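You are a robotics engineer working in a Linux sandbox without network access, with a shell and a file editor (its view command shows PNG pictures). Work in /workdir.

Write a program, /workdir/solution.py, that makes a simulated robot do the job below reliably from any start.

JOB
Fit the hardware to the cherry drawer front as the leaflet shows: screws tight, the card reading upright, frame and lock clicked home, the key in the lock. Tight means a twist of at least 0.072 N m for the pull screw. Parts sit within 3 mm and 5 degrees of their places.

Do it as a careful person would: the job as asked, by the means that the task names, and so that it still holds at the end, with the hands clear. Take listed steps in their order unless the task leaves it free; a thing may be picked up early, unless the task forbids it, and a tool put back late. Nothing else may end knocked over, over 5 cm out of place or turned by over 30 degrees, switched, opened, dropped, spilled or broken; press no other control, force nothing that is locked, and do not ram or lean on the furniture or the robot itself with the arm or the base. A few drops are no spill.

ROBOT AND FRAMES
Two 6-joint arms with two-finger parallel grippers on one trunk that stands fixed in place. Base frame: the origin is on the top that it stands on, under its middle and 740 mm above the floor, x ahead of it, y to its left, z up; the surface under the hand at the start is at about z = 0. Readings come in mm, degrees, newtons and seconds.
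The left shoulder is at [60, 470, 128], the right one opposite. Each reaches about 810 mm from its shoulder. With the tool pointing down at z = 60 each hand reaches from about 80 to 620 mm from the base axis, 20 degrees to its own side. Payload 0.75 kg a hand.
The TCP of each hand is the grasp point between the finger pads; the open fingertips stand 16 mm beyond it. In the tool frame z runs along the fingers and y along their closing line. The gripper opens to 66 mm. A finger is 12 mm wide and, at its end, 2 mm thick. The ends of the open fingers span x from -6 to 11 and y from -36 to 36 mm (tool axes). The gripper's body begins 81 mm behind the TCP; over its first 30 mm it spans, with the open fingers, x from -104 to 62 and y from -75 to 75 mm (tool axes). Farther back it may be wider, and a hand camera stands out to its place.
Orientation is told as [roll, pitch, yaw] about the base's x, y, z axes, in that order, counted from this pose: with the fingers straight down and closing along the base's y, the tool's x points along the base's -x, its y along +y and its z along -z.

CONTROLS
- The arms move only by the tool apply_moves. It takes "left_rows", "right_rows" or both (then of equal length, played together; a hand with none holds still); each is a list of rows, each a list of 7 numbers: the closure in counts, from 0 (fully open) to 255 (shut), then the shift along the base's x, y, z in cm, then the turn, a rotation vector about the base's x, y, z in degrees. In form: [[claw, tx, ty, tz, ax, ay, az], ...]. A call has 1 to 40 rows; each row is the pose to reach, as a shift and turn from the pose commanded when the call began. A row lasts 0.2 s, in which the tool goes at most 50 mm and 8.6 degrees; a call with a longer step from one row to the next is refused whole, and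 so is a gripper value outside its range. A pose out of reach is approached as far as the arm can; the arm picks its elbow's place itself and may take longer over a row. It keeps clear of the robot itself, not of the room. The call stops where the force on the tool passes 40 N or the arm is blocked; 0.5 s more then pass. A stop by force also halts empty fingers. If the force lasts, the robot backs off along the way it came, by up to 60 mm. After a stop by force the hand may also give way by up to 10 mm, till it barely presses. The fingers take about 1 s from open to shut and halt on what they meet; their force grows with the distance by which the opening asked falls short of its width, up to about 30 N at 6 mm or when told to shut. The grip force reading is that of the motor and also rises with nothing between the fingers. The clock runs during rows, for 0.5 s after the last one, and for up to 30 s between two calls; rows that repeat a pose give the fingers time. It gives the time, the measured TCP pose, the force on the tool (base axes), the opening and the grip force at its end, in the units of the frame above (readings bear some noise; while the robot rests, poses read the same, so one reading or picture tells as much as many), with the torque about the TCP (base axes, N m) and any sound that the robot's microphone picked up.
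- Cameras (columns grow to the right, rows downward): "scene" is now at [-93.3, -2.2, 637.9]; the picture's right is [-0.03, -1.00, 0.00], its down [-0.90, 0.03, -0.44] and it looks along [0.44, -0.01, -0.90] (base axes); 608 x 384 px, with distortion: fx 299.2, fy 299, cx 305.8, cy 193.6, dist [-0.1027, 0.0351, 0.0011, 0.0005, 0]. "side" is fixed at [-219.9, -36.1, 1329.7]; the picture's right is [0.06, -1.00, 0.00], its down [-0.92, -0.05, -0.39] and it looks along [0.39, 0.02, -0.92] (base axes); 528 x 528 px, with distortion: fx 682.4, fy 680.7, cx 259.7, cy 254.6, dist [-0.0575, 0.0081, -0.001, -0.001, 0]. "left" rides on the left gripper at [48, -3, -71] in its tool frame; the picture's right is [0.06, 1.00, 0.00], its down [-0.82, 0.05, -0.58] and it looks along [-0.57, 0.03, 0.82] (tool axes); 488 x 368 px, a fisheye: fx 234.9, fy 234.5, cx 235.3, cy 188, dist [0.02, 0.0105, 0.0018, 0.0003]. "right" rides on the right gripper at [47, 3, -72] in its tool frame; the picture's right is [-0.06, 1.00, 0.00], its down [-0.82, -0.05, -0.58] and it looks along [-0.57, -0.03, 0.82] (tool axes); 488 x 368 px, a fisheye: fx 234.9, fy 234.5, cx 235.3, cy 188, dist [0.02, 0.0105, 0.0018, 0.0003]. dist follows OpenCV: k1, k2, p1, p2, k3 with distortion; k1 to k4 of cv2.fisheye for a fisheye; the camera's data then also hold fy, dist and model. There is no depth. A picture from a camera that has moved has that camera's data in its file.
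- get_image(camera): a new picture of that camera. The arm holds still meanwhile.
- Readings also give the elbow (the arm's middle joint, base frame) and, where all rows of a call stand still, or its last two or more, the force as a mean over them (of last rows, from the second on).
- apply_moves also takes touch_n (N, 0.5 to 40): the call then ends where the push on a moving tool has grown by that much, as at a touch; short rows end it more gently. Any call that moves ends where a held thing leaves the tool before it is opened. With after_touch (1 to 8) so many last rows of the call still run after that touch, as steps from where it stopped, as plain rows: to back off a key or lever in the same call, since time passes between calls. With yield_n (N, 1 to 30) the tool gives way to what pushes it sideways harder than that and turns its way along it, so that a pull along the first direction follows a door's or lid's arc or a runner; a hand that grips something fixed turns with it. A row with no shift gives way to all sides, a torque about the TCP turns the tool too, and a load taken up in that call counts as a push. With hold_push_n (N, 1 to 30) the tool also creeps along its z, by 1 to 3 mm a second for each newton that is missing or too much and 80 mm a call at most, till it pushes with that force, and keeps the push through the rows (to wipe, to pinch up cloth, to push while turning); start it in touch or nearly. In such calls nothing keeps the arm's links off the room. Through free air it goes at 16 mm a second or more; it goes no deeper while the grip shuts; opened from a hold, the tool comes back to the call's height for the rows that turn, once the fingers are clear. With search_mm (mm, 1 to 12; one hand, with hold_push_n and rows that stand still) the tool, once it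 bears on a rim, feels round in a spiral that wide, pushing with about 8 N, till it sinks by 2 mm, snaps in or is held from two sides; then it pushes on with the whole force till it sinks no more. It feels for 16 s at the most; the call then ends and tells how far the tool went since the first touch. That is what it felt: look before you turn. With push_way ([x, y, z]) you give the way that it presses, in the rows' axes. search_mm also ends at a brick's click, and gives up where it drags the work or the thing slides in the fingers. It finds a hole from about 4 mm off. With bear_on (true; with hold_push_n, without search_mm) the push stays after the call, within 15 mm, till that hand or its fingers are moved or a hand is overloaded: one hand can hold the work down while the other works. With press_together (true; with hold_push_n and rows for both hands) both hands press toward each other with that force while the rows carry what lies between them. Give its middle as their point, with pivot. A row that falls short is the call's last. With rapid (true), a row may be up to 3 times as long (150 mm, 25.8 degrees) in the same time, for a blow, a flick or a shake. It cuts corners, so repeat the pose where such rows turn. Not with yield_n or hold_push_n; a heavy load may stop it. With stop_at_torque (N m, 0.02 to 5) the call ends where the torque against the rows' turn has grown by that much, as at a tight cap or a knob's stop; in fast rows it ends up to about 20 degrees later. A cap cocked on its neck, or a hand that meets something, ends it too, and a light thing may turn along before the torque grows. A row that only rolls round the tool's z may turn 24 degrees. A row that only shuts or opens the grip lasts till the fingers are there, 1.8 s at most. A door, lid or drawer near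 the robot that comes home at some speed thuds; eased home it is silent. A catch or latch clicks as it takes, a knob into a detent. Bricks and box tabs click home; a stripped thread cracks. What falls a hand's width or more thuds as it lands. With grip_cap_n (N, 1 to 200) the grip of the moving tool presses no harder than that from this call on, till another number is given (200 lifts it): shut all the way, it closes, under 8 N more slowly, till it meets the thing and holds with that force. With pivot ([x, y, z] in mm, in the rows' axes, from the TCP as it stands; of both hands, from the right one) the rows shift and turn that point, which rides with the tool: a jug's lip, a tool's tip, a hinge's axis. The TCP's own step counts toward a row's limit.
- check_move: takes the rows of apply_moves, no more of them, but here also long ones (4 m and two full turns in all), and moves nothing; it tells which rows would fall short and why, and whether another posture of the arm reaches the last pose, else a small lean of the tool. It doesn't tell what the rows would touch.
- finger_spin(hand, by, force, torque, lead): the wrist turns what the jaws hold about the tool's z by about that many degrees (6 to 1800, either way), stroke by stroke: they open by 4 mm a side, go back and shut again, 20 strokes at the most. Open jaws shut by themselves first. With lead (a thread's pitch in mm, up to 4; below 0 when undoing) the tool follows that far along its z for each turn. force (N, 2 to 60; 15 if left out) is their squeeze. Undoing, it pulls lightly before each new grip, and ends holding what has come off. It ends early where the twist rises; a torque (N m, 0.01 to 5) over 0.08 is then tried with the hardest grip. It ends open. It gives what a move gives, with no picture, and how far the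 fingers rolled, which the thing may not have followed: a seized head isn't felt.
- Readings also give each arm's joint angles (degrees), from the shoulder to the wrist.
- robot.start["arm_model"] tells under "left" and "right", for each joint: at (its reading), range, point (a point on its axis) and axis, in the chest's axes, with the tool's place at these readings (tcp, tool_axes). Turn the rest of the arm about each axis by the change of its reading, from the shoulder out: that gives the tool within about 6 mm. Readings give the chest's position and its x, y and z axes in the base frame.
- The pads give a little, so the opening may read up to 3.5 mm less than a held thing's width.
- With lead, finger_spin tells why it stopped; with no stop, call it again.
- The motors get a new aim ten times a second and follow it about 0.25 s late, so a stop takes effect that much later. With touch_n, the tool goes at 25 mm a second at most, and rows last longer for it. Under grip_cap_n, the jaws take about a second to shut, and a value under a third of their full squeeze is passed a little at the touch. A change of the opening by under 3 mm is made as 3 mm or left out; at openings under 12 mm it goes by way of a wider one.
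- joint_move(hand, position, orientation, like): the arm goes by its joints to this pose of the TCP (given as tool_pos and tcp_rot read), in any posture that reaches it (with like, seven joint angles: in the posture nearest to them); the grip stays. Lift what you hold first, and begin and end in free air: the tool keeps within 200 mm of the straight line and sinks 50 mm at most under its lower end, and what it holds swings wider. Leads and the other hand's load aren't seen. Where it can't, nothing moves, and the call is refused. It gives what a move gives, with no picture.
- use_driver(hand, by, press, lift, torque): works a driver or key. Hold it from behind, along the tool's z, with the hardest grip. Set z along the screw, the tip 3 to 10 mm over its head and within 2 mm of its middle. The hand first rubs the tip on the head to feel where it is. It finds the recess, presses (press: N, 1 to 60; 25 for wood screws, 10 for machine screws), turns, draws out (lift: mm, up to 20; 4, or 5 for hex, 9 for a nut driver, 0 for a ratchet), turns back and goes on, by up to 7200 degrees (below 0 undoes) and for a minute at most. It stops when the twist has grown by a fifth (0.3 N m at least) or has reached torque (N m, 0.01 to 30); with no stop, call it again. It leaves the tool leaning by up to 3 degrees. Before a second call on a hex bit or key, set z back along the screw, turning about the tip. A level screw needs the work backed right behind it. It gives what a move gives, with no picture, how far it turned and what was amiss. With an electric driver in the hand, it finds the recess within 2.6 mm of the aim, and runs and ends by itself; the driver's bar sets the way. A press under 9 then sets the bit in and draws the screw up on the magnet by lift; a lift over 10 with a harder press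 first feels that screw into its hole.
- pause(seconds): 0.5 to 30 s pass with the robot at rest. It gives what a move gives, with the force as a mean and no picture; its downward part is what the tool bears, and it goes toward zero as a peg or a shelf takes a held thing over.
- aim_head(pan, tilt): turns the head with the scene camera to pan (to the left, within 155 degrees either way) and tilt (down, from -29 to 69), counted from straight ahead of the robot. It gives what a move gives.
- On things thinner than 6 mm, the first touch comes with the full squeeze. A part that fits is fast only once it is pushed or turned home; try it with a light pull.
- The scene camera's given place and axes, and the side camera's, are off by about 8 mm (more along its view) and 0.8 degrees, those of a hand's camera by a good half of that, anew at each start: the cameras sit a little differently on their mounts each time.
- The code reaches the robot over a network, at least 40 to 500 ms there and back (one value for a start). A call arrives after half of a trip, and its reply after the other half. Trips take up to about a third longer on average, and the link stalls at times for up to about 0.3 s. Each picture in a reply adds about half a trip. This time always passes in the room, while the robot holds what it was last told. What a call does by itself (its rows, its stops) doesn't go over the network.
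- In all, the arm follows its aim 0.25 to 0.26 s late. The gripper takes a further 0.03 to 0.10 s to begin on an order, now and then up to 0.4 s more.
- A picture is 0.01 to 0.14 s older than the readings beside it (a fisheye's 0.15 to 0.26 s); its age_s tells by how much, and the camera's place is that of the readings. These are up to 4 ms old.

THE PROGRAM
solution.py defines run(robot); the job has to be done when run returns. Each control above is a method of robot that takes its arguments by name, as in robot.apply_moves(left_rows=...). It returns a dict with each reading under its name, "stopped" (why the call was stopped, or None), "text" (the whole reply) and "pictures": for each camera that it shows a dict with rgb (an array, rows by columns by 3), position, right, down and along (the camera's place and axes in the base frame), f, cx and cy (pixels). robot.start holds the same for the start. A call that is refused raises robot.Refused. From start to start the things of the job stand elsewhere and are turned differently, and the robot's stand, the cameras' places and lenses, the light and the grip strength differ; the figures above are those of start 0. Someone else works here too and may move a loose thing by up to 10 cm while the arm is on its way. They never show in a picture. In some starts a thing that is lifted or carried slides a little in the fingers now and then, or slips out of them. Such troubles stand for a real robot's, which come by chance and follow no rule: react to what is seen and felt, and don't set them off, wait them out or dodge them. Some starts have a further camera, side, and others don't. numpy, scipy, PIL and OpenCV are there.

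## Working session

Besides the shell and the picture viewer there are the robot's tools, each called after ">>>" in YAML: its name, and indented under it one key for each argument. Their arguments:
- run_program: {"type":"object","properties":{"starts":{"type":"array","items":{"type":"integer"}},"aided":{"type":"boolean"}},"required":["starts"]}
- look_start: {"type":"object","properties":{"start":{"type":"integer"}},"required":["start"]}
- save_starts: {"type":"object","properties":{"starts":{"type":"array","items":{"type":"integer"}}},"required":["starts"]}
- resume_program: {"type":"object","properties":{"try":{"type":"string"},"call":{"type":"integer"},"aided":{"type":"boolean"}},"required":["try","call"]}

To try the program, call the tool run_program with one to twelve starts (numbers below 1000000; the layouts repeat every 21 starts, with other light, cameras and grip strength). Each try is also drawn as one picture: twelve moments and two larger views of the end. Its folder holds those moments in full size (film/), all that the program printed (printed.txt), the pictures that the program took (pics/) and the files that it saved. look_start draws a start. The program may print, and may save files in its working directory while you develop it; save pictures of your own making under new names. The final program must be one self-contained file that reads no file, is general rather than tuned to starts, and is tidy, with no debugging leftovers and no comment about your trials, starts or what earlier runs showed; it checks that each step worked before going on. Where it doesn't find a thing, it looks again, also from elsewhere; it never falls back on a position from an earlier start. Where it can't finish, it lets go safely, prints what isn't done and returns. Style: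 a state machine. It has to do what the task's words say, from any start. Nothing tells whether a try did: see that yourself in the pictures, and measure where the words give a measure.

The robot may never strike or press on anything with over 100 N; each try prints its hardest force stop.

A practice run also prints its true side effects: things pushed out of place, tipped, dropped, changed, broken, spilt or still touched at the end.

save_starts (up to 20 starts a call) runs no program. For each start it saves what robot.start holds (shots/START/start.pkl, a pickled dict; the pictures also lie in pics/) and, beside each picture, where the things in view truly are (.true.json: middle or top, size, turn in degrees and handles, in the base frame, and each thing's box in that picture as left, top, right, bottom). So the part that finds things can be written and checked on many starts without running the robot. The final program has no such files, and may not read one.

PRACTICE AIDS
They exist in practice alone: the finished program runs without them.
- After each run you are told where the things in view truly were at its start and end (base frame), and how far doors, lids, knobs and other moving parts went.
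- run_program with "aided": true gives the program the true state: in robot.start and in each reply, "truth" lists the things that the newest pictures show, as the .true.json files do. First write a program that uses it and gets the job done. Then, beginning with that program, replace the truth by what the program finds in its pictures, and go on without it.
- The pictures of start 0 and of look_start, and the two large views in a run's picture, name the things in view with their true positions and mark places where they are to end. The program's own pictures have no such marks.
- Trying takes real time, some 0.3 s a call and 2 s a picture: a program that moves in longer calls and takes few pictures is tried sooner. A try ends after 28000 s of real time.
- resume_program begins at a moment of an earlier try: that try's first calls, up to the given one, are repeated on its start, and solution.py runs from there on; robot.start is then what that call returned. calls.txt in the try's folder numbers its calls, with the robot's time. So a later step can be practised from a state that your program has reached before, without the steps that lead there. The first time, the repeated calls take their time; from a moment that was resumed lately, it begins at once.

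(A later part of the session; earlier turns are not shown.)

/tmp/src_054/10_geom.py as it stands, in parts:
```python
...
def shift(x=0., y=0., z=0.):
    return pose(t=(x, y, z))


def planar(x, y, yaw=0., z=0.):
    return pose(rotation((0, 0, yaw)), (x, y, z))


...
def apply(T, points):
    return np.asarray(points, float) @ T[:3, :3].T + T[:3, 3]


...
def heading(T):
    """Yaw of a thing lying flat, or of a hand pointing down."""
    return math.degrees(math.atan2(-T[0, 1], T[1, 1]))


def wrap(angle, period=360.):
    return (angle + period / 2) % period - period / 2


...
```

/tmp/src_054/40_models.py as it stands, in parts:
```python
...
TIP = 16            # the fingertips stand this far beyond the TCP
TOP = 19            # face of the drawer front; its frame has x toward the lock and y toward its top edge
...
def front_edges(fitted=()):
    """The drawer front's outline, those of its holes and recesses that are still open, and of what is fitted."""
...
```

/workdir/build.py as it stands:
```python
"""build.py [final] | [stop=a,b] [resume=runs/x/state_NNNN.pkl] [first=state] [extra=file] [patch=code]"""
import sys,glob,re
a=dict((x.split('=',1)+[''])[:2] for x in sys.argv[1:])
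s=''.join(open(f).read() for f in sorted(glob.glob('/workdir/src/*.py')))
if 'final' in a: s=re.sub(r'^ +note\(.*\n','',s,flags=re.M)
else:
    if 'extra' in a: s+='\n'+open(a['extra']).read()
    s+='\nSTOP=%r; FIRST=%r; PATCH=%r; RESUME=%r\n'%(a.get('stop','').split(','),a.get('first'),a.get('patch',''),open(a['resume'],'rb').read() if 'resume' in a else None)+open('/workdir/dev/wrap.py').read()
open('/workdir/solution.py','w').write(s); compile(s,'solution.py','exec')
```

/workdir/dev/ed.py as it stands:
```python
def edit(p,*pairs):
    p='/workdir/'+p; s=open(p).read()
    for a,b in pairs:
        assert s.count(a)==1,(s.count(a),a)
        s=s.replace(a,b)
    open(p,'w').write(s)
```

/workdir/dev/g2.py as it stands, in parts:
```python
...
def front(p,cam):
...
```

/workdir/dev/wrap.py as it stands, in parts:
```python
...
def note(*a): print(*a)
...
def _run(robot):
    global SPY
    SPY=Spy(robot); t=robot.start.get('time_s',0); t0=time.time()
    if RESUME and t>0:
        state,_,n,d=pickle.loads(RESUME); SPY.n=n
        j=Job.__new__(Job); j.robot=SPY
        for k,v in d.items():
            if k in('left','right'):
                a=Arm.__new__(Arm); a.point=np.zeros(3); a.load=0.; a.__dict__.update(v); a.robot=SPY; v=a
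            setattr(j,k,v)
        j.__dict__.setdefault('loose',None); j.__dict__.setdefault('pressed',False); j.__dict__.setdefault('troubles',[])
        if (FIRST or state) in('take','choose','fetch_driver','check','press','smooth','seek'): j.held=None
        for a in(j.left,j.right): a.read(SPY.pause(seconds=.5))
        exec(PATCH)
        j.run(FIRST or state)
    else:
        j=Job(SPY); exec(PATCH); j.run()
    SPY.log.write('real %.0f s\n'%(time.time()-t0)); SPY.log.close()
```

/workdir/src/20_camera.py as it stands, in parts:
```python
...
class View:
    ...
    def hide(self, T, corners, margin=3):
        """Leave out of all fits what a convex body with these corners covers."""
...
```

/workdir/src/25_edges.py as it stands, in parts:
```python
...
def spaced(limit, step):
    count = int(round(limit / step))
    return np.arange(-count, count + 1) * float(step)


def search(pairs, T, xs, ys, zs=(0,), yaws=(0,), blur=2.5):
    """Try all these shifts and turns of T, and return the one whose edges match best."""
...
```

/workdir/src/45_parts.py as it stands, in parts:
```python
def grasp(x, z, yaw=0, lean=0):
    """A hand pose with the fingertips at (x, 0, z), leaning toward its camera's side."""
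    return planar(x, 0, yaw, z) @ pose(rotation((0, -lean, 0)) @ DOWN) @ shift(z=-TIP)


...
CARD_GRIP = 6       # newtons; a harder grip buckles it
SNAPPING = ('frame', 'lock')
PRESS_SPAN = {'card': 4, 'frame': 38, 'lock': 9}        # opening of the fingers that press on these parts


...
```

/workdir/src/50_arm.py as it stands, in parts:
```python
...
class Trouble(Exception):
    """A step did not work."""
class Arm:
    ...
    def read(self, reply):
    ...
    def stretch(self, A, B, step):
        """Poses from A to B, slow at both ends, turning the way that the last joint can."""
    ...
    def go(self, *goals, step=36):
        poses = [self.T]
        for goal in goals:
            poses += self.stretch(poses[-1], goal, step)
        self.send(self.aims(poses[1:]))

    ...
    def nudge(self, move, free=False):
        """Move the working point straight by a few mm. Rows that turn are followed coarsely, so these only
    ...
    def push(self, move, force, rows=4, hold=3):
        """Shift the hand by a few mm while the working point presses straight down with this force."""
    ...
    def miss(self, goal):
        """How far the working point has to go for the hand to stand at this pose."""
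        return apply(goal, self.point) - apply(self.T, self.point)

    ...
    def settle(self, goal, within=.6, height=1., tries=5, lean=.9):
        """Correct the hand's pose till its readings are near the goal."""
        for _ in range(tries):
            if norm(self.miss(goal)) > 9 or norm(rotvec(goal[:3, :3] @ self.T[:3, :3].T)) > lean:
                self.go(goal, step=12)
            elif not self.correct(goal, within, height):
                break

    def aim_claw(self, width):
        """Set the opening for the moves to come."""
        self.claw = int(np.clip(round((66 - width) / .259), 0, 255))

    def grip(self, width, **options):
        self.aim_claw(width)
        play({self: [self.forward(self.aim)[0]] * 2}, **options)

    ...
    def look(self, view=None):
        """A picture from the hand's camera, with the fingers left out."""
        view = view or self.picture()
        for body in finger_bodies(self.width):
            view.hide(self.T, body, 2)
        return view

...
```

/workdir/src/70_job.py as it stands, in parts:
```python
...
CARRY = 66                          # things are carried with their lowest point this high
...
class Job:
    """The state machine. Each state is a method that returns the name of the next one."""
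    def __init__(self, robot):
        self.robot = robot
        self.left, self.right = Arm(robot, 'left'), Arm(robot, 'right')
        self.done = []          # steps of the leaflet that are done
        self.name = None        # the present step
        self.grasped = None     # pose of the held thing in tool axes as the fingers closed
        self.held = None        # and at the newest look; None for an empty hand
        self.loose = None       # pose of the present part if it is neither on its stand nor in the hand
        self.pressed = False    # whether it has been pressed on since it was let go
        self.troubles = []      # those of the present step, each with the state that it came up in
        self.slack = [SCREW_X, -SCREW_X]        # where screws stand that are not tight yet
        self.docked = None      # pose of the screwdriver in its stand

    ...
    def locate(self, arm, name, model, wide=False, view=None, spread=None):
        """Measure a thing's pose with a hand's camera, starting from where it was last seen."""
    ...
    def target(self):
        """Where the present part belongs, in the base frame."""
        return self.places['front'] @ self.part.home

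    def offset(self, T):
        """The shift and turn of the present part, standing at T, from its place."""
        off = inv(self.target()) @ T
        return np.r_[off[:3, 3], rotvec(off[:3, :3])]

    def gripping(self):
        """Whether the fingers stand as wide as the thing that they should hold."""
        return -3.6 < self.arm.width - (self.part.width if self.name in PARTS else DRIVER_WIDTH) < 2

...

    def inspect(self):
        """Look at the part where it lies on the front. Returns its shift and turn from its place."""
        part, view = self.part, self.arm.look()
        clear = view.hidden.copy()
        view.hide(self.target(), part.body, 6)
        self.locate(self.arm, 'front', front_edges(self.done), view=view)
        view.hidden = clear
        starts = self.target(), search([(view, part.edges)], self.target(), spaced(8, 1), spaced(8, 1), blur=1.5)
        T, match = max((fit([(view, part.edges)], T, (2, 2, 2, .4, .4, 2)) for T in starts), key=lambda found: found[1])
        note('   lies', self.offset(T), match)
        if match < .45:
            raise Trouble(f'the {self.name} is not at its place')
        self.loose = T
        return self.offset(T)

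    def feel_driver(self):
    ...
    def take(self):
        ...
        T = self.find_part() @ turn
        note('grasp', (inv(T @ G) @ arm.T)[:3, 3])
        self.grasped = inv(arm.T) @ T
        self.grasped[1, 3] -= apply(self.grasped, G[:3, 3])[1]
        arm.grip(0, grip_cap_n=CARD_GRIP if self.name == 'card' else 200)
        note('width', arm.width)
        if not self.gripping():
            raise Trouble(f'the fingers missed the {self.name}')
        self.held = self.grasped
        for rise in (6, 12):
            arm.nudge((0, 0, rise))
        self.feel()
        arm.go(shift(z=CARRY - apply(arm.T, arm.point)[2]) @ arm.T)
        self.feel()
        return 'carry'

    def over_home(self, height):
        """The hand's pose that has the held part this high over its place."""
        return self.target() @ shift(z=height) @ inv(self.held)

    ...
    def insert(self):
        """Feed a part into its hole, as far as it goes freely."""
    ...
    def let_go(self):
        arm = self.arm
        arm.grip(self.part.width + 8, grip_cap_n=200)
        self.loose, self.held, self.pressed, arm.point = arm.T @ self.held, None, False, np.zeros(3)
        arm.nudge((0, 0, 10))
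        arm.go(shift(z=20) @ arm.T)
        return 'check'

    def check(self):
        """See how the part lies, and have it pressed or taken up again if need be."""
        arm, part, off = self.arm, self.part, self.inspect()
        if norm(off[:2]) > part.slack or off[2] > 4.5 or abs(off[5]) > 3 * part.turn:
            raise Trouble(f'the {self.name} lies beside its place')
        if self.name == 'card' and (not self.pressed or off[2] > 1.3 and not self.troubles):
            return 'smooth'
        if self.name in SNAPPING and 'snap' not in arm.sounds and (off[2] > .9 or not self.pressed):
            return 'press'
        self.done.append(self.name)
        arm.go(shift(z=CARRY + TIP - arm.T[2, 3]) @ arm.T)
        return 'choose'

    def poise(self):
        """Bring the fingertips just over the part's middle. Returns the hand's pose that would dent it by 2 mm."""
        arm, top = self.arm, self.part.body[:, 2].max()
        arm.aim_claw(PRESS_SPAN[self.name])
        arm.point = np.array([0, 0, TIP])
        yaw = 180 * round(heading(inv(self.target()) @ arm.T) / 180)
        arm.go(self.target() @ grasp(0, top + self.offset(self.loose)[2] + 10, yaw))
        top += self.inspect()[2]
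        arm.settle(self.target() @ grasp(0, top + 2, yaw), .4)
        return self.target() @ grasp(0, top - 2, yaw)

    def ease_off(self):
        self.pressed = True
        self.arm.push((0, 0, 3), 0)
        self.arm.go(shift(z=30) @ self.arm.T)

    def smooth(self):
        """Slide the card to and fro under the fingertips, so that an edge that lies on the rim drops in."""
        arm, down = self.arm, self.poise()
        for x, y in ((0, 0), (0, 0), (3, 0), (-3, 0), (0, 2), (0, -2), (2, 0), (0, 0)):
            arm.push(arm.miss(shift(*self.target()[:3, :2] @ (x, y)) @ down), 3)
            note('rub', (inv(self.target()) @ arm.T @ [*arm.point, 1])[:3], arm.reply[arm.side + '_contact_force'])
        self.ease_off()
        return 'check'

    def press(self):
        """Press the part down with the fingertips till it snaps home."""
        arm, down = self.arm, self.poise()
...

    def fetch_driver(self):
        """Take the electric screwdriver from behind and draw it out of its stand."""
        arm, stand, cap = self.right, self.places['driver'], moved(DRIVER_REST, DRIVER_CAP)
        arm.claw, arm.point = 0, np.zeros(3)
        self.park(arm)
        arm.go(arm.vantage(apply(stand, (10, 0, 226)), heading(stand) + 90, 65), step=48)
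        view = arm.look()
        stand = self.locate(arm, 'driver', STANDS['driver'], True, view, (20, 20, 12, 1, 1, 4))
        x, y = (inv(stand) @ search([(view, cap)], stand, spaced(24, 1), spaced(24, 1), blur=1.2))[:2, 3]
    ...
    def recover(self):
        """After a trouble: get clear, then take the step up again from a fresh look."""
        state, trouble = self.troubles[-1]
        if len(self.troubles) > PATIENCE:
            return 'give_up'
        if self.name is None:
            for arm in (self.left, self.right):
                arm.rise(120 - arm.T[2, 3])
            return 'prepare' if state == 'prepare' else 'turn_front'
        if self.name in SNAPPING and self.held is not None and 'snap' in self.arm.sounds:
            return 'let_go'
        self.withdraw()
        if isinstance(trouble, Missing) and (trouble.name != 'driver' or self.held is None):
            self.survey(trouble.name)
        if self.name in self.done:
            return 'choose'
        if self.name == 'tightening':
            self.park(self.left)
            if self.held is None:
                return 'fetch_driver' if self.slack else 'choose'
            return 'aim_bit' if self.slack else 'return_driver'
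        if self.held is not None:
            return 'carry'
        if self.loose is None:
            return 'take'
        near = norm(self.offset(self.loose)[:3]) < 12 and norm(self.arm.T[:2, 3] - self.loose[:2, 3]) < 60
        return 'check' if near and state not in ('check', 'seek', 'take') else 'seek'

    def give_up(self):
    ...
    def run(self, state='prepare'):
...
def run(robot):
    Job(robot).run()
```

```bash
cd /workdir && python3 dev/lg.py 57 to=535 w=150 | cut -c1-220
```

```text
##### /057_start17
=== check card @376 t=679.3
 1:.95 2:1.00 3:1.00> lies [ 1.4 0.1 1.1 0. -0.1 0.1 ] 1.0
=== smooth card @377 t=679.3
 4:.71 5:.71 6:.71 7:.71 8:.71 9:.71 10:.71 11:.71 12:.46 13:.71 14:.71 15:.71 16:.71 17:.71 18:.42 19:.68 20:.71 21:.68 22:.36 23:.71 24:.19 25:.72 26:.57 27:.44 28:.20 29:.71 30:.96 31:1.00> lies [ 2.4 0.3 1.9 -0.0 -0.
> rub [-0.1 0.5 3.3] [3.1 9.7 18.0]
> rub [0.0 0.9 3.4] [4.4 13.0 10.9]
> rub [0.3 0.9 3.5] [-1.6 -0.6 9.3]
> rub [0.4 1.1 3.4] [9.1 14.6 10.6]
> rub [0.5 1.1 3.8] [-0.9 -2.2 10.7]
> rub [0.6 1.1 3.9] [5.3 19.5 7.3]
> rub [0.6 1.0 3.9] [0.0 2.1 10.4]
> rub [0.8 1.2 3.8] [5.9 12.4 15.6]
=== check card @393 t=721.2
 32:.90 33:1.00 34:1.00> lies [ 2.7 0.2 1.8 -0.0 -0.1 -0.1] 1.0
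> truth [268. 18. 58.] [('label card' [276.0 14.0 19.0] 4.0 2)]
> Trouble in check: the card lies beside its place
=== recover card @394 t=721.2
=== seek card @396 t=725.4
 35:1.00> hunt [269.3 19.4 13.7] 1.9 [-2.4 0.3] 1.0
=== take card @398 t=727.2
> grasp gap 257.7 spin -66.3 [ 0. 0. 15.1] [0. 0. 0.]
 36:.76 37:1.00> grasp gap 252.3 spin -65.0 [ 0. 0. 15.1] [0. 0. 0.]
 38:1.00 39:1.00 40:1.00 41:1.00 42:1.00 43:1.00> grasp [ 0.1 1.7 -4.5]
> width 0.0
> truth [277. 21. 36.] [('label card' [276.0 14.0 19.0] 4.0 2)]
> Trouble in take: the fingers missed the card
=== recover card @416 t=767.6
=== seek card @418 t=771.2
 44:.83> hunt [278.3 19.1 13.5] 1.9 [ 0.2 -1.3] 1.0
=== take card @420 t=773.2
> grasp gap 246.3 spin -64.1 [ 0. 0. 15.1] [0. 0. 0.]
 45:1.00 46:1.00> grasp gap 249.4 spin -64.6 [ 0. 0. 15.1] [0. 0. 0.]
 47:1.00 48:1.00 49:1.00 50:1.00 51:1.00 52:1.00> grasp [ 0.6 0.0 -1.6]
> width 37.8
438 804.8 mv [] r [278.3 18.8 40.4] [1.0 -3.1 1.9] F[4.4 8.7 1.8] w18.2 g0.0 stopped in row 5 (right hand): the held thing left the tool; the commande
> truth [278. 19. 40.] [('label card' [276.0 14.0 19.0] 4.0 2)]
> Trouble in take: the right arm was stopped: stopped in row 5 (right hand): the held thing left the tool
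=== recover card @438 t=804.8
=== seek card @440 t=809.0
 53:.87> hunt [278.5 18.8 13.5] 1.8 [-0.2 2.1] 1.0
=== take card @442 t=811.0
> grasp gap 253.7 spin -64.9 [ 0. 0. 15.1] [0. 0. 0.]
 54:1.00 55:1.00> grasp gap 246.4 spin -64.5 [ 0. 0. 15.1] [0. 0. 0.]
 56:1.00 57:1.00 58:1.00 59:1.00 60:1.00 61:1.00> grasp [-0. 1.0 -1.4]
> width 37.8
460 841.8 mv [] r [279.7 21.9 45.2] [0.9 -3.7 2.0] F[3.6 7.6 1.6] w25.0 g0.0 stopped in row 5 (right hand): the held thing left the tool; the commande
> truth [280. 22. 45.] [('label card' [277.0 18.0 20.0] 10.0 4)]
> Trouble in take: the right arm was stopped: stopped in row 5 (right hand): the held thing left the tool
=== recover card @460 t=841.8
=== seek card @462 t=846.1
 62:.83> hunt [281.0 22.6 13.2] 8.2 [0.2 1.1] 1.0
=== take card @464 t=848.1
> grasp gap 262.8 spin -58.1 [ 0. 0. 15.1] [0. 0. 0.]
 63:1.00 64:1.00> grasp gap 262.6 spin -58.2 [ 0. 0. 15.1] [0. 0. 0.]
 65:1.00 66:1.00 67:1.00 68:1.00 69:1.00 70:1.00> grasp [-0.5 0.8 -2.7]
> width 0.0
> truth [282. 21. 35.] [('label card' [276.0 30.0 21.0] 11.0 6)]
> Trouble in take: the fingers missed the card
=== recover card @483 t=884.7
=== seek card @485 t=888.4
 71:.91> hunt [278.4 35.5 15.2] 10.2 [1. 0.6] 1.0
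=== take card @487 t=890.3
> grasp gap 277.6 spin -56.5 [ 0. 0. 15.1] [0. 0. 0.]
 72:1.00 73:1.00> grasp gap 275.1 spin -56.8 [ 0. 0. 15.1] [0. 0. 0.]
 74:1.00 75:1.00 76:1.00 77:1.00 78:1.00 79:1.00> grasp [0.4 0.5 0.2]
> width 37.8
 80:1.00 81:1.00 82:1.00 83:.91 84:.91 85:.40=== carry card @507 t=923.1
 86:.91 87:.91 88:.40 89:.98> off [-9.9 1.4 41.2 -0.7 0.2 0.8]
 90:1.00 91:1.00 92:.98 93:.85> off [ 1.3 -2.0 16.5 -0.1 0.3 -0.5]
=== lay card @511 t=928.0
513 932.0 mv [] r [274.6 18.9 33.5] [0.3 -1.5 2.0] F[1.4 5.0 0.9] w26.0 g0.1 stopped in row 5 (right hand): the held thing left the tool; the commande
> truth [275. 19. 34.] [('label card' [274.0 14.0 18.0] 4.0 0)]
> Trouble in lay: the right arm was stopped: stopped in row 5 (right hand): the held thing left the tool
=== recover card @513 t=932.0
=== check card @515 t=936.3
 94:.91 95:1.00 96:1.00> lies [-0.2 0.0 0.1 0.0 0.0 0.3] 1.0
=== choose card @517 t=938.5
=== take frame @518 t=944.4
> grasp gap 401.2 spin -64.8 [ 0. 0. 16.8] [0. 0. 0.]
 97:.85 98:1.00> grasp gap 403.9 spin -65.2 [ 0. 0. 16.8] [0. 0. 0.]
 99:.82 100:1.00 101:.91 102:1.00 103:.92 104:1.00> grasp [-0.4 -0.4 0.4]
> width 47.0
 105:1.00 106:1.00 107:.99
```

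```bash
cd /workdir && cat > /tmp/e.py <<'E'
import sys,re; sys.path.insert(0,'dev')
from ed import edit
edit('src/45_parts.py',
('''SNAPPING = ('frame', 'lock')
PRESS_SPAN = {'card': 4, 'frame': 38, 'lock': 9}        # opening of the fingers that press on these parts
''','''CARD_HALF = np.array([38, 19])
SNAP_SPAN = {'frame': 38, 'lock': 9}        # opening of the fingers that press these parts home
'''))
s=open('src/70_job.py').read()
a=s.index('    def check(self):'); b=s.index('    def fetch_driver')
s=s[:a]+'''    def check(self):
        """See how the part lies, and have it tucked in, pressed or taken up again if need be."""
        arm, part, off = self.arm, self.part, self.inspect()
        if self.name == 'card' and self.touches < (1 if (abs(off[[0, 1, 2, 5]]) < (1.1, .85, 1, .8)).all() else 8):
            return 'tuck'
        if norm(off[:2]) > part.slack or off[2] > 4.5 or abs(off[5]) > 3 * part.turn:
            raise Trouble(f'the {self.name} lies beside its place')
        if self.name in SNAP_SPAN and 'snap' not in arm.sounds and (off[2] > .9 or not self.touches):
            return 'press'
        self.done.append(self.name)
        arm.go(shift(z=CARRY + TIP - arm.T[2, 3]) @ arm.T)
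        return 'choose'

    def tuck(self):
        """Skim the shut fingertips over the rim where the card overhangs it most, so that it drops in."""
        arm, off = self.arm, self.offset(self.loose)
        corners = apply(planar(*off[[0, 1, 5]]), self.part.body)[:, :2]
        corner, axis = np.unravel_index((abs(corners) - CARD_HALF).argmax(), corners.shape)
        way = np.eye(2)[axis] * np.sign(corners[corner])
        edge = apply(planar(*off[[0, 1, 5]]), (*np.sign(corners[corner]) * CARD_HALF * np.maximum(
            abs(way), min(abs(off[5]) / 3, .7)), 0))[:2]
        start, stroke = edge + way * (8, 5), edge @ way - CARD_HALF[axis] + 4
        yaw = 180 * round(heading(inv(self.target()) @ arm.T) / 180)

        def tips(height):
            return self.target() @ shift(*start) @ grasp(0, self.part.entry + height, yaw)

        arm.claw, arm.point = 255, np.array([0, 0, TIP])
        self.touches += 1
        arm.go(tips(22), tips(10), step=20)
        self.inspect()
        arm.settle(tips(3), .6)
        arm.settle(tips(.7), .8, .4, 4)
        note('tuck', way, (inv(self.target()) @ arm.T @ [*arm.point, 1])[:3])
        arm.nudge(-self.target()[:3, :2] @ way * stroke)
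        note('tuck', stroke, (inv(self.target()) @ arm.T @ [*arm.point, 1])[:3])
        arm.nudge((0, 0, 6))
        arm.claw = 0
        arm.go(self.target() @ grasp(0, 32, yaw), step=20)
        return 'check'

    def press(self):
        """Press the part down with the fingertips till it snaps home."""
        arm, top = self.arm, self.part.body[:, 2].max()
        arm.aim_claw(SNAP_SPAN[self.name])
        arm.point = np.array([0, 0, TIP])
        arm.go(self.target() @ grasp(0, top + self.offset(self.loose)[2] + 10))
        top += self.inspect()[2]
        arm.settle(self.target() @ grasp(0, top + 2), .4)
        self.touches += 1
        for force in (1, 6, 11, 16):
            arm.push(arm.miss(self.target() @ grasp(0, top - 2)), force)
            if 'snap' in arm.sounds:
                break
        arm.push((0, 0, 3), 0)
        arm.go(shift(z=30) @ arm.T)
        if 'snap' not in arm.sounds:
            raise Trouble(f'the {self.name} was not heard to snap home')
        return 'check'

'''+s[b:]
open('src/70_job.py','w').write(s)
edit('src/70_job.py',
('''        self.pressed = False    # whether it has been pressed on since it was let go
''','''        self.touches = 0        # how often it has been tucked in or pressed since it was last held
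'''),
('''self.loose, self.held, self.pressed, arm.point = arm.T @ self.held, None, False, np.zeros(3)''','''self.loose, self.held, arm.point = arm.T @ self.held, None, np.zeros(3)'''),
('''        self.held = self.grasped
        for rise''','''        self.held, self.touches = self.grasped, 0
        for rise'''),
('SNAPPING and self.held','SNAP_SPAN and self.held'),
('''                self.loose = T
                return 'take'
''','''                self.loose = T
                return 'check' if self.name == 'card' and self.touches < 8 and self.near() else 'take'
'''),
('''        near = norm(self.offset(self.loose)[:3]) < 12 and norm(self.arm.T[:2, 3] - self.loose[:2, 3]) < 60
        return 'check' if near and state not in ('check', 'seek', 'take') else 'seek'
''','''        return 'check' if self.near() and state not in ('check', 'seek', 'take') else 'seek'
'''),
('''    def gripping(self):''','''    def near(self):
        """Whether the loose part lies about at its place."""
        off = self.offset(self.loose)
        return norm(off[:3]) < 12 and abs(off[5]) < max(self.part.turn, 12)

    def gripping(self):'''),
('''        starts = self.target(), search([(view, part.edges)], self.target(), spaced(8, 1), spaced(8, 1), blur=1.5)
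''','''        last = self.target() @ planar(*self.offset(self.loose)[[0, 1, 5]] * (1, 1, part.turn < 90))
        starts = self.target(), search([(view, part.edges)], last, spaced(8, 1), spaced(8, 1), blur=1.5)
'''),
('''        view.hide(self.target(), part.body, 6)
''','''        for T in (self.target(), self.loose):
            view.hide(T, part.body, 6)
'''))
edit('dev/wrap.py',("setdefault('pressed',False)","setdefault('touches',0)"),("'smooth'","'tuck'"),
("        exec(PATCH)\n        j.run(FIRST","        if j.loose is None and (FIRST or state) in('check','press','tuck'): j.loose=j.target()\n        exec(PATCH)\n        j.run(FIRST"))
E
python3 /tmp/e.py && python3 build.py resume=runs/055_start17/state_0374.pkl stop=take:frame
```

```text
(no output)
```

>>> resume_program:
  try: "055_start17"
  call: 374
  aided: true

```text
start 17: the program ran to its end; ended at 701 s after 11 calls; force stops 0; side effects: none; picture: runs/058_start17/film.png
truly, at the start (base frame, mm): cherry drawer front middle [252.0, -66.0, 10.0], turned -87.0 degrees; pull backplate middle [338.0, 261.0, 26.0], turned -103.0 degrees; drawer pull middle [451.0, 235.0, 31.0], turned -103.0 degrees; label card middle [330.0, -353.0, 31.0], turned -84.0 degrees; lock ring middle [280.0, 274.0, 26.0], turned -103.0 degrees; drawer key middle [268.0, 215.0, 25.0], turned -103.0 degrees; pull screw middle [199.0, -305.0, 32.0], turned -100.0 degrees; pull screw middle [238.0, -312.0, 32.0], turned -100.0 degrees; card frame middle [397.0, 247.0, 16.0], turned -103.0 degrees; drawer lock middle [294.0, 332.0, 16.0], turned -103.0 degrees; electric cross screwdriver middle [503.0, -301.0, 159.0], turned -125.0 degrees; hardware board middle [363.0, 255.0, 14.0], turned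 -103.0 degrees; way bar (green end pushed in: it drives in; red: o middle [500.0, -298.0, 108.0], slid to 5.0 (shut -5.0, open 5.0); electric cross screwdriver shaft middle [504.0, -301.0, 55.0], turned to -0.0 degrees (shut 0.0, open 360.0); cross screwdriver middle [457.0, -370.0, 101.0], turned -125.0 degrees; screw block middle [219.0, -308.0, 15.0], turned -100.0 degrees
truly, at the end (base frame, mm): cherry drawer front middle [276.0, -19.0, 10.0], turned 4.0 degrees; pull backplate middle [278.0, -52.0, 20.0], turned 4.0 degrees; drawer pull middle [279.0, -52.0, 36.0], turned 4.0 degrees; label card middle [275.0, 14.0, 19.0], turned 4.0 degrees; lock ring middle [280.0, 274.0, 26.0], turned -103.0 degrees; drawer key middle [268.0, 215.0, 25.0], turned -103.0 degrees; pull screw middle [219.0, -56.0, 19.0], turned -14.0 degrees; pull screw middle [338.0, -49.0, 19.0], turned 159.0 degrees; card frame middle [397.0, 247.0, 16.0], turned -103.0 degrees; drawer lock middle [294.0, 332.0, 16.0], turned -103.0 degrees; cross screwdriver middle [457.0, -370.0, 101.0], turned -125.0 degrees; card rest middle [330.0, -353.0, 15.0], turned -84.0 degrees; screw block middle [216.0, -310.0, 15.0], turned -100.0 degrees; electric cross screwdriver middle [504.0, -304.0, 159.0], turned -121.0 degrees; way bar (green end pushed in: it drives in; red: o middle [500.0, -300.0, 109.0], slid to 5.0 (shut -5.0, open 5.0); tool block middle [480.0, -336.0, 35.0], turned -125.0 degrees
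truly, parts that move: way bar (green end pushed in: it drives in; red: o slides from -5 (shut) to 5 (open) mm: 5 at the start, 5 to 5 on the way, 5 at the end; electric cross screwdriver shaft turns from 0 (shut) to 360 (open) degrees: -0 at the start, -6019.6 to -0 on the way, -6019.6 at the end
379 Trouble in tuck: the card is not at its place
385 Not done: frame, ring, lock, key
```

```bash
cd /workdir && python3 dev/lg.py 58 all=1 w=150 | cut -c1-220
```

```text
##### /058_start17
375 678.0 pause [('seconds' 0.5)]
376 679.3 pause [('seconds' 0.5)]
=== check card @376 t=679.3
 1:.94 2:1.00 3:1.00> lies [ 1.4 0.1 1.0 0. -0.1 0.1 ] 1.0
=== tuck card @377 t=679.3
378 682.4 mv [] r [317.2 19.0 42.5] [0.1 1.6 -178.1] F[2.8 5.8 1.1] w0.0 g19.6
 4:.91 5:.00 6:.00> lies [-0. 0. 0. -0. -0. -0.] 0.0
> truth [317. 19. 42.] [('label card' [275.0 14.0 19.0] 4.0 2)]
> Trouble in tuck: the card is not at its place
=== recover card @379 t=682.4
380 684.3 mv [('grip_cap_n' 200)] r [317.0 19.1 42.5] [0.1 1.5 -178.1] F[-1.4 -2.2 -0.8] w10.0 g0.0
381 686.5 mv [] r [316.5 19.4 66.2] [0.6 1.3 -178.1] F[10.8 20.5 2.1] w10.0 g0.1
=== check card @381 t=686.5
 7:.93 8:1.00 9:1.00> lies [ 0.8 0.4 -0.0 0. -0.0 0.1] 1.0
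383 688.5 mv [] r [316.7 18.9 80.1] [0.9 1.2 -178.2] F[1.0 0.4 -0.9] w10.0 g0.0
=== choose card @383 t=688.5
384 697.4 mv [] r [242.9 -422.6 278.9] [0.0 -1.1 25.8] F[10.3 2.8 6.9] w10.0 g0.1
385 700.4 mv [] r [242.0 -471.1 280.2] [0.6 -1.4 -0.3] F[3.9 0.8 2.4] w10.0 g0.1
=== take frame @385 t=700.4
> Not done: frame ring lock key
real 23 s
```

```bash
cd /workdir && cat > /tmp/e.py <<'E'
import sys,re; sys.path.insert(0,'dev')
from ed import edit
edit('src/70_job.py',
('''        self.touches += 1
        arm.go(tips(22), tips(10), step=20)
        self.inspect()
''','''        arm.go(tips(22), tips(10), step=20)
        self.look_past(arm.look())
'''),
('''        arm.nudge((0, 0, 6))
        arm.claw = 0
        arm.go(self.target() @ grasp(0, 32, yaw), step=20)
        return 'check'
''','''        self.touches += 1
        arm.nudge((0, 0, 6))
        return 'stand_off'

    def stand_off(self):
        """Go back to where the part shows clear between the open fingers."""
        self.arm.aim_claw(self.part.width + 8)
        self.arm.go(self.target() @ shift(z=32) @ inv(self.grasped), step=20)
        return 'check'
'''),
('''        return 'check' if self.near() and state''','''        return 'stand_off' if self.near() and state'''),
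("return 'check' if self.name == 'card' and self.touches < 8","return 'stand_off' if self.name == 'card' and self.touches < 8"),
('''    def inspect(self):
        """Look at the part where it lies on the front. Returns its shift and turn from its place."""
        part, view = self.part, self.arm.look()
        clear = view.hidden.copy()
        for T in (self.target(), self.loose):
            view.hide(T, part.body, 6)
        self.locate(self.arm, 'front', front_edges(self.done), view=view)
        view.hidden = clear
''','''    def look_past(self, view):
        """Measure the front's pose round the part that lies on it."""
        clear = view.hidden.copy()
        for T in (self.target(), self.loose):
            view.hide(T, self.part.body, 6)
        self.locate(self.arm, 'front', front_edges(self.done), view=view)
        view.hidden = clear

    def inspect(self):
        """Look at the part where it lies on the front. Returns its shift and turn from its place."""
        part, view = self.part, self.arm.look()
        self.look_past(view)
'''))
E
python3 /tmp/e.py && python3 build.py resume=runs/055_start17/state_0374.pkl stop=take:frame
```

```text
(no output)
```

>>> resume_program:
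  try: "055_start17"
  call: 374
  aided: true

```text
start 17: the program ran to its end; ended at 713 s after 16 calls; force stops 0; side effects: none; picture: runs/059_start17/film.png
truly, at the start (base frame, mm): cherry drawer front middle [252.0, -66.0, 10.0], turned -87.0 degrees; pull backplate middle [338.0, 261.0, 26.0], turned -103.0 degrees; drawer pull middle [451.0, 235.0, 31.0], turned -103.0 degrees; label card middle [330.0, -353.0, 31.0], turned -84.0 degrees; lock ring middle [280.0, 274.0, 26.0], turned -103.0 degrees; drawer key middle [268.0, 215.0, 25.0], turned -103.0 degrees; pull screw middle [199.0, -305.0, 32.0], turned -100.0 degrees; pull screw middle [238.0, -312.0, 32.0], turned -100.0 degrees; card frame middle [397.0, 247.0, 16.0], turned -103.0 degrees; drawer lock middle [294.0, 332.0, 16.0], turned -103.0 degrees; electric cross screwdriver middle [503.0, -301.0, 159.0], turned -125.0 degrees; hardware board middle [363.0, 255.0, 14.0], turned -103.0 degrees; way bar (green end pushed in: it drives in; red: o middle [500.0, -298.0, 108.0], slid to 5.0 (shut -5.0, open 5.0); electric cross screwdriver shaft middle [504.0, -301.0, 55.0], turned to -0.0 degrees (shut 0.0, open 360.0); cross screwdriver middle [457.0, -370.0, 101.0], turned -125.0 degrees; screw block middle [219.0, -308.0, 15.0], turned -100.0 degrees
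truly, at the end (base frame, mm): cherry drawer front middle [276.0, -19.0, 10.0], turned 4.0 degrees; pull backplate middle [278.0, -52.0, 20.0], turned 4.0 degrees; drawer pull middle [279.0, -52.0, 36.0], turned 4.0 degrees; label card middle [275.0, 14.0, 18.0], turned 4.0 degrees; lock ring middle [280.0, 274.0, 26.0], turned -103.0 degrees; drawer key middle [268.0, 215.0, 25.0], turned -103.0 degrees; pull screw middle [219.0, -56.0, 19.0], turned -14.0 degrees; pull screw middle [338.0, -49.0, 19.0], turned 159.0 degrees; card frame middle [397.0, 247.0, 16.0], turned -103.0 degrees; drawer lock middle [294.0, 332.0, 16.0], turned -103.0 degrees; cross screwdriver middle [457.0, -370.0, 101.0], turned -125.0 degrees; card rest middle [330.0, -353.0, 15.0], turned -84.0 degrees; screw block middle [216.0, -310.0, 15.0], turned -100.0 degrees; electric cross screwdriver middle [504.0, -304.0, 159.0], turned -121.0 degrees; way bar (green end pushed in: it drives in; red: o middle [500.0, -300.0, 109.0], slid to 5.0 (shut -5.0, open 5.0); tool block middle [480.0, -336.0, 35.0], turned -125.0 degrees
truly, parts that move: way bar (green end pushed in: it drives in; red: o slides from -5 (shut) to 5 (open) mm: 5 at the start, 5 to 5 on the way, 5 at the end; electric cross screwdriver shaft turns from 0 (shut) to 360 (open) degrees: -0 at the start, -6019.6 to -0 on the way, -6019.6 at the end
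390 Not done: frame, ring, lock, key
```

```bash
cd /workdir && python3 dev/lg.py 59 all=1 w=150 | cut -c1-220
```

```text
##### /059_start17
375 678.0 pause [('seconds' 0.5)]
376 679.3 pause [('seconds' 0.5)]
=== check card @376 t=679.3
 1:.94 2:1.00 3:1.00> lies [ 1.4 0.1 1.0 0. -0.1 0.1 ] 1.0
=== tuck card @377 t=679.3
378 682.7 mv [] r [317.1 18.8 41.4] [0.2 1.3 -178.0] F[0.4 1.0 -0.7] w0.0 g19.6
 4:.91380 685.6 mv [] r [317.2 18.6 35.1] [0.0 1.6 -178.0] F[7.5 12.9 2.5] w0.0 g19.9
381 687.6 mv [] r [315.4 19.3 34.9] [0.0 1.6 -178.0] F[-0.9 -3.0 1.0] w0.0 g19.8
382 689.4 mv [] r [315.8 20.1 35.0] [-0.2 1.7 -178.0] F[-1.2 -3.8 0.6] w0.0 g19.2
383 691.5 mv [] r [315.7 20.2 33.0] [-0.3 1.7 -178.0] F[-5.8 -10.1 -0.3] w0.0 g20.0
> tuck [ 1. -0.] [47.2 0.0 2.9]
384 693.7 mv [] r [309.6 20.5 32.9] [0.3 1.4 -178.0] F[0.7 2.0 -0.6] w0.0 g19.7
> tuck 5.4 [41.1 0.3 2.8]
385 696.1 mv [] r [309.8 21.0 40.1] [0.5 1.3 -178.1] F[-3.7 -9.5 -4.0] w0.0 g20.2
=== stand_off card @385 t=696.1
386 698.4 mv [] r [268.3 19.1 54.1] [0.4 2.0 -177.7] F[7.8 20.2 0.3] w46.2 g0.1
=== check card @386 t=698.4
 5:.84 6:1.00 7:1.00> lies [ 0.1 0.0 -0.1 0.0 -0.0 -0.1 ] 1.0
388 700.7 mv [] r [266.7 17.5 76.0] [1.2 1.6 -177.8] F[-3.3 -11.0 -6.6] w46.2 g0.1
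=== choose card @388 t=700.7
389 709.5 mv [] r [243.5 -421.3 278.6] [-0.3 -1.6 25.9] F[10.0 3.5 8.4] w46.2 g0.1
390 712.5 mv [] r [241.4 -470.0 279.2] [0.4 -1.4 -0.2] F[1.4 -0.4 -2.2] w46.2 g0.2
=== take frame @390 t=712.5
> Not done: frame ring lock key
real 25 s
```

```bash
cd /workdir && cat > /tmp/drop.py <<'E'
_carry=Job.carry; DROP=['plate','card','frame','ring']; RNG=[None]
def carry(j):
    if RNG[0] is None: RNG[0]=np.random.default_rng(int(abs(j.robot.start['left_tool_pos'][0])*10))
    if j.name in DROP:
        DROP.remove(j.name); f=RNG[0].uniform(.15,1); arm=j.arm; goal=j.over_home(CARRY-TOP+j.part.entry)
        S=arm.stretch(arm.T,goal,5); arm.go(S[int(f*(len(S)-1))]); arm.grip(j.part.width+6); arm.grip(0)
        raise Trouble('sim drop %.2f'%f)
    return _carry(j)
Job.carry=carry
E
python3 build.py extra=/tmp/drop.py
```

```text
(no output)
```

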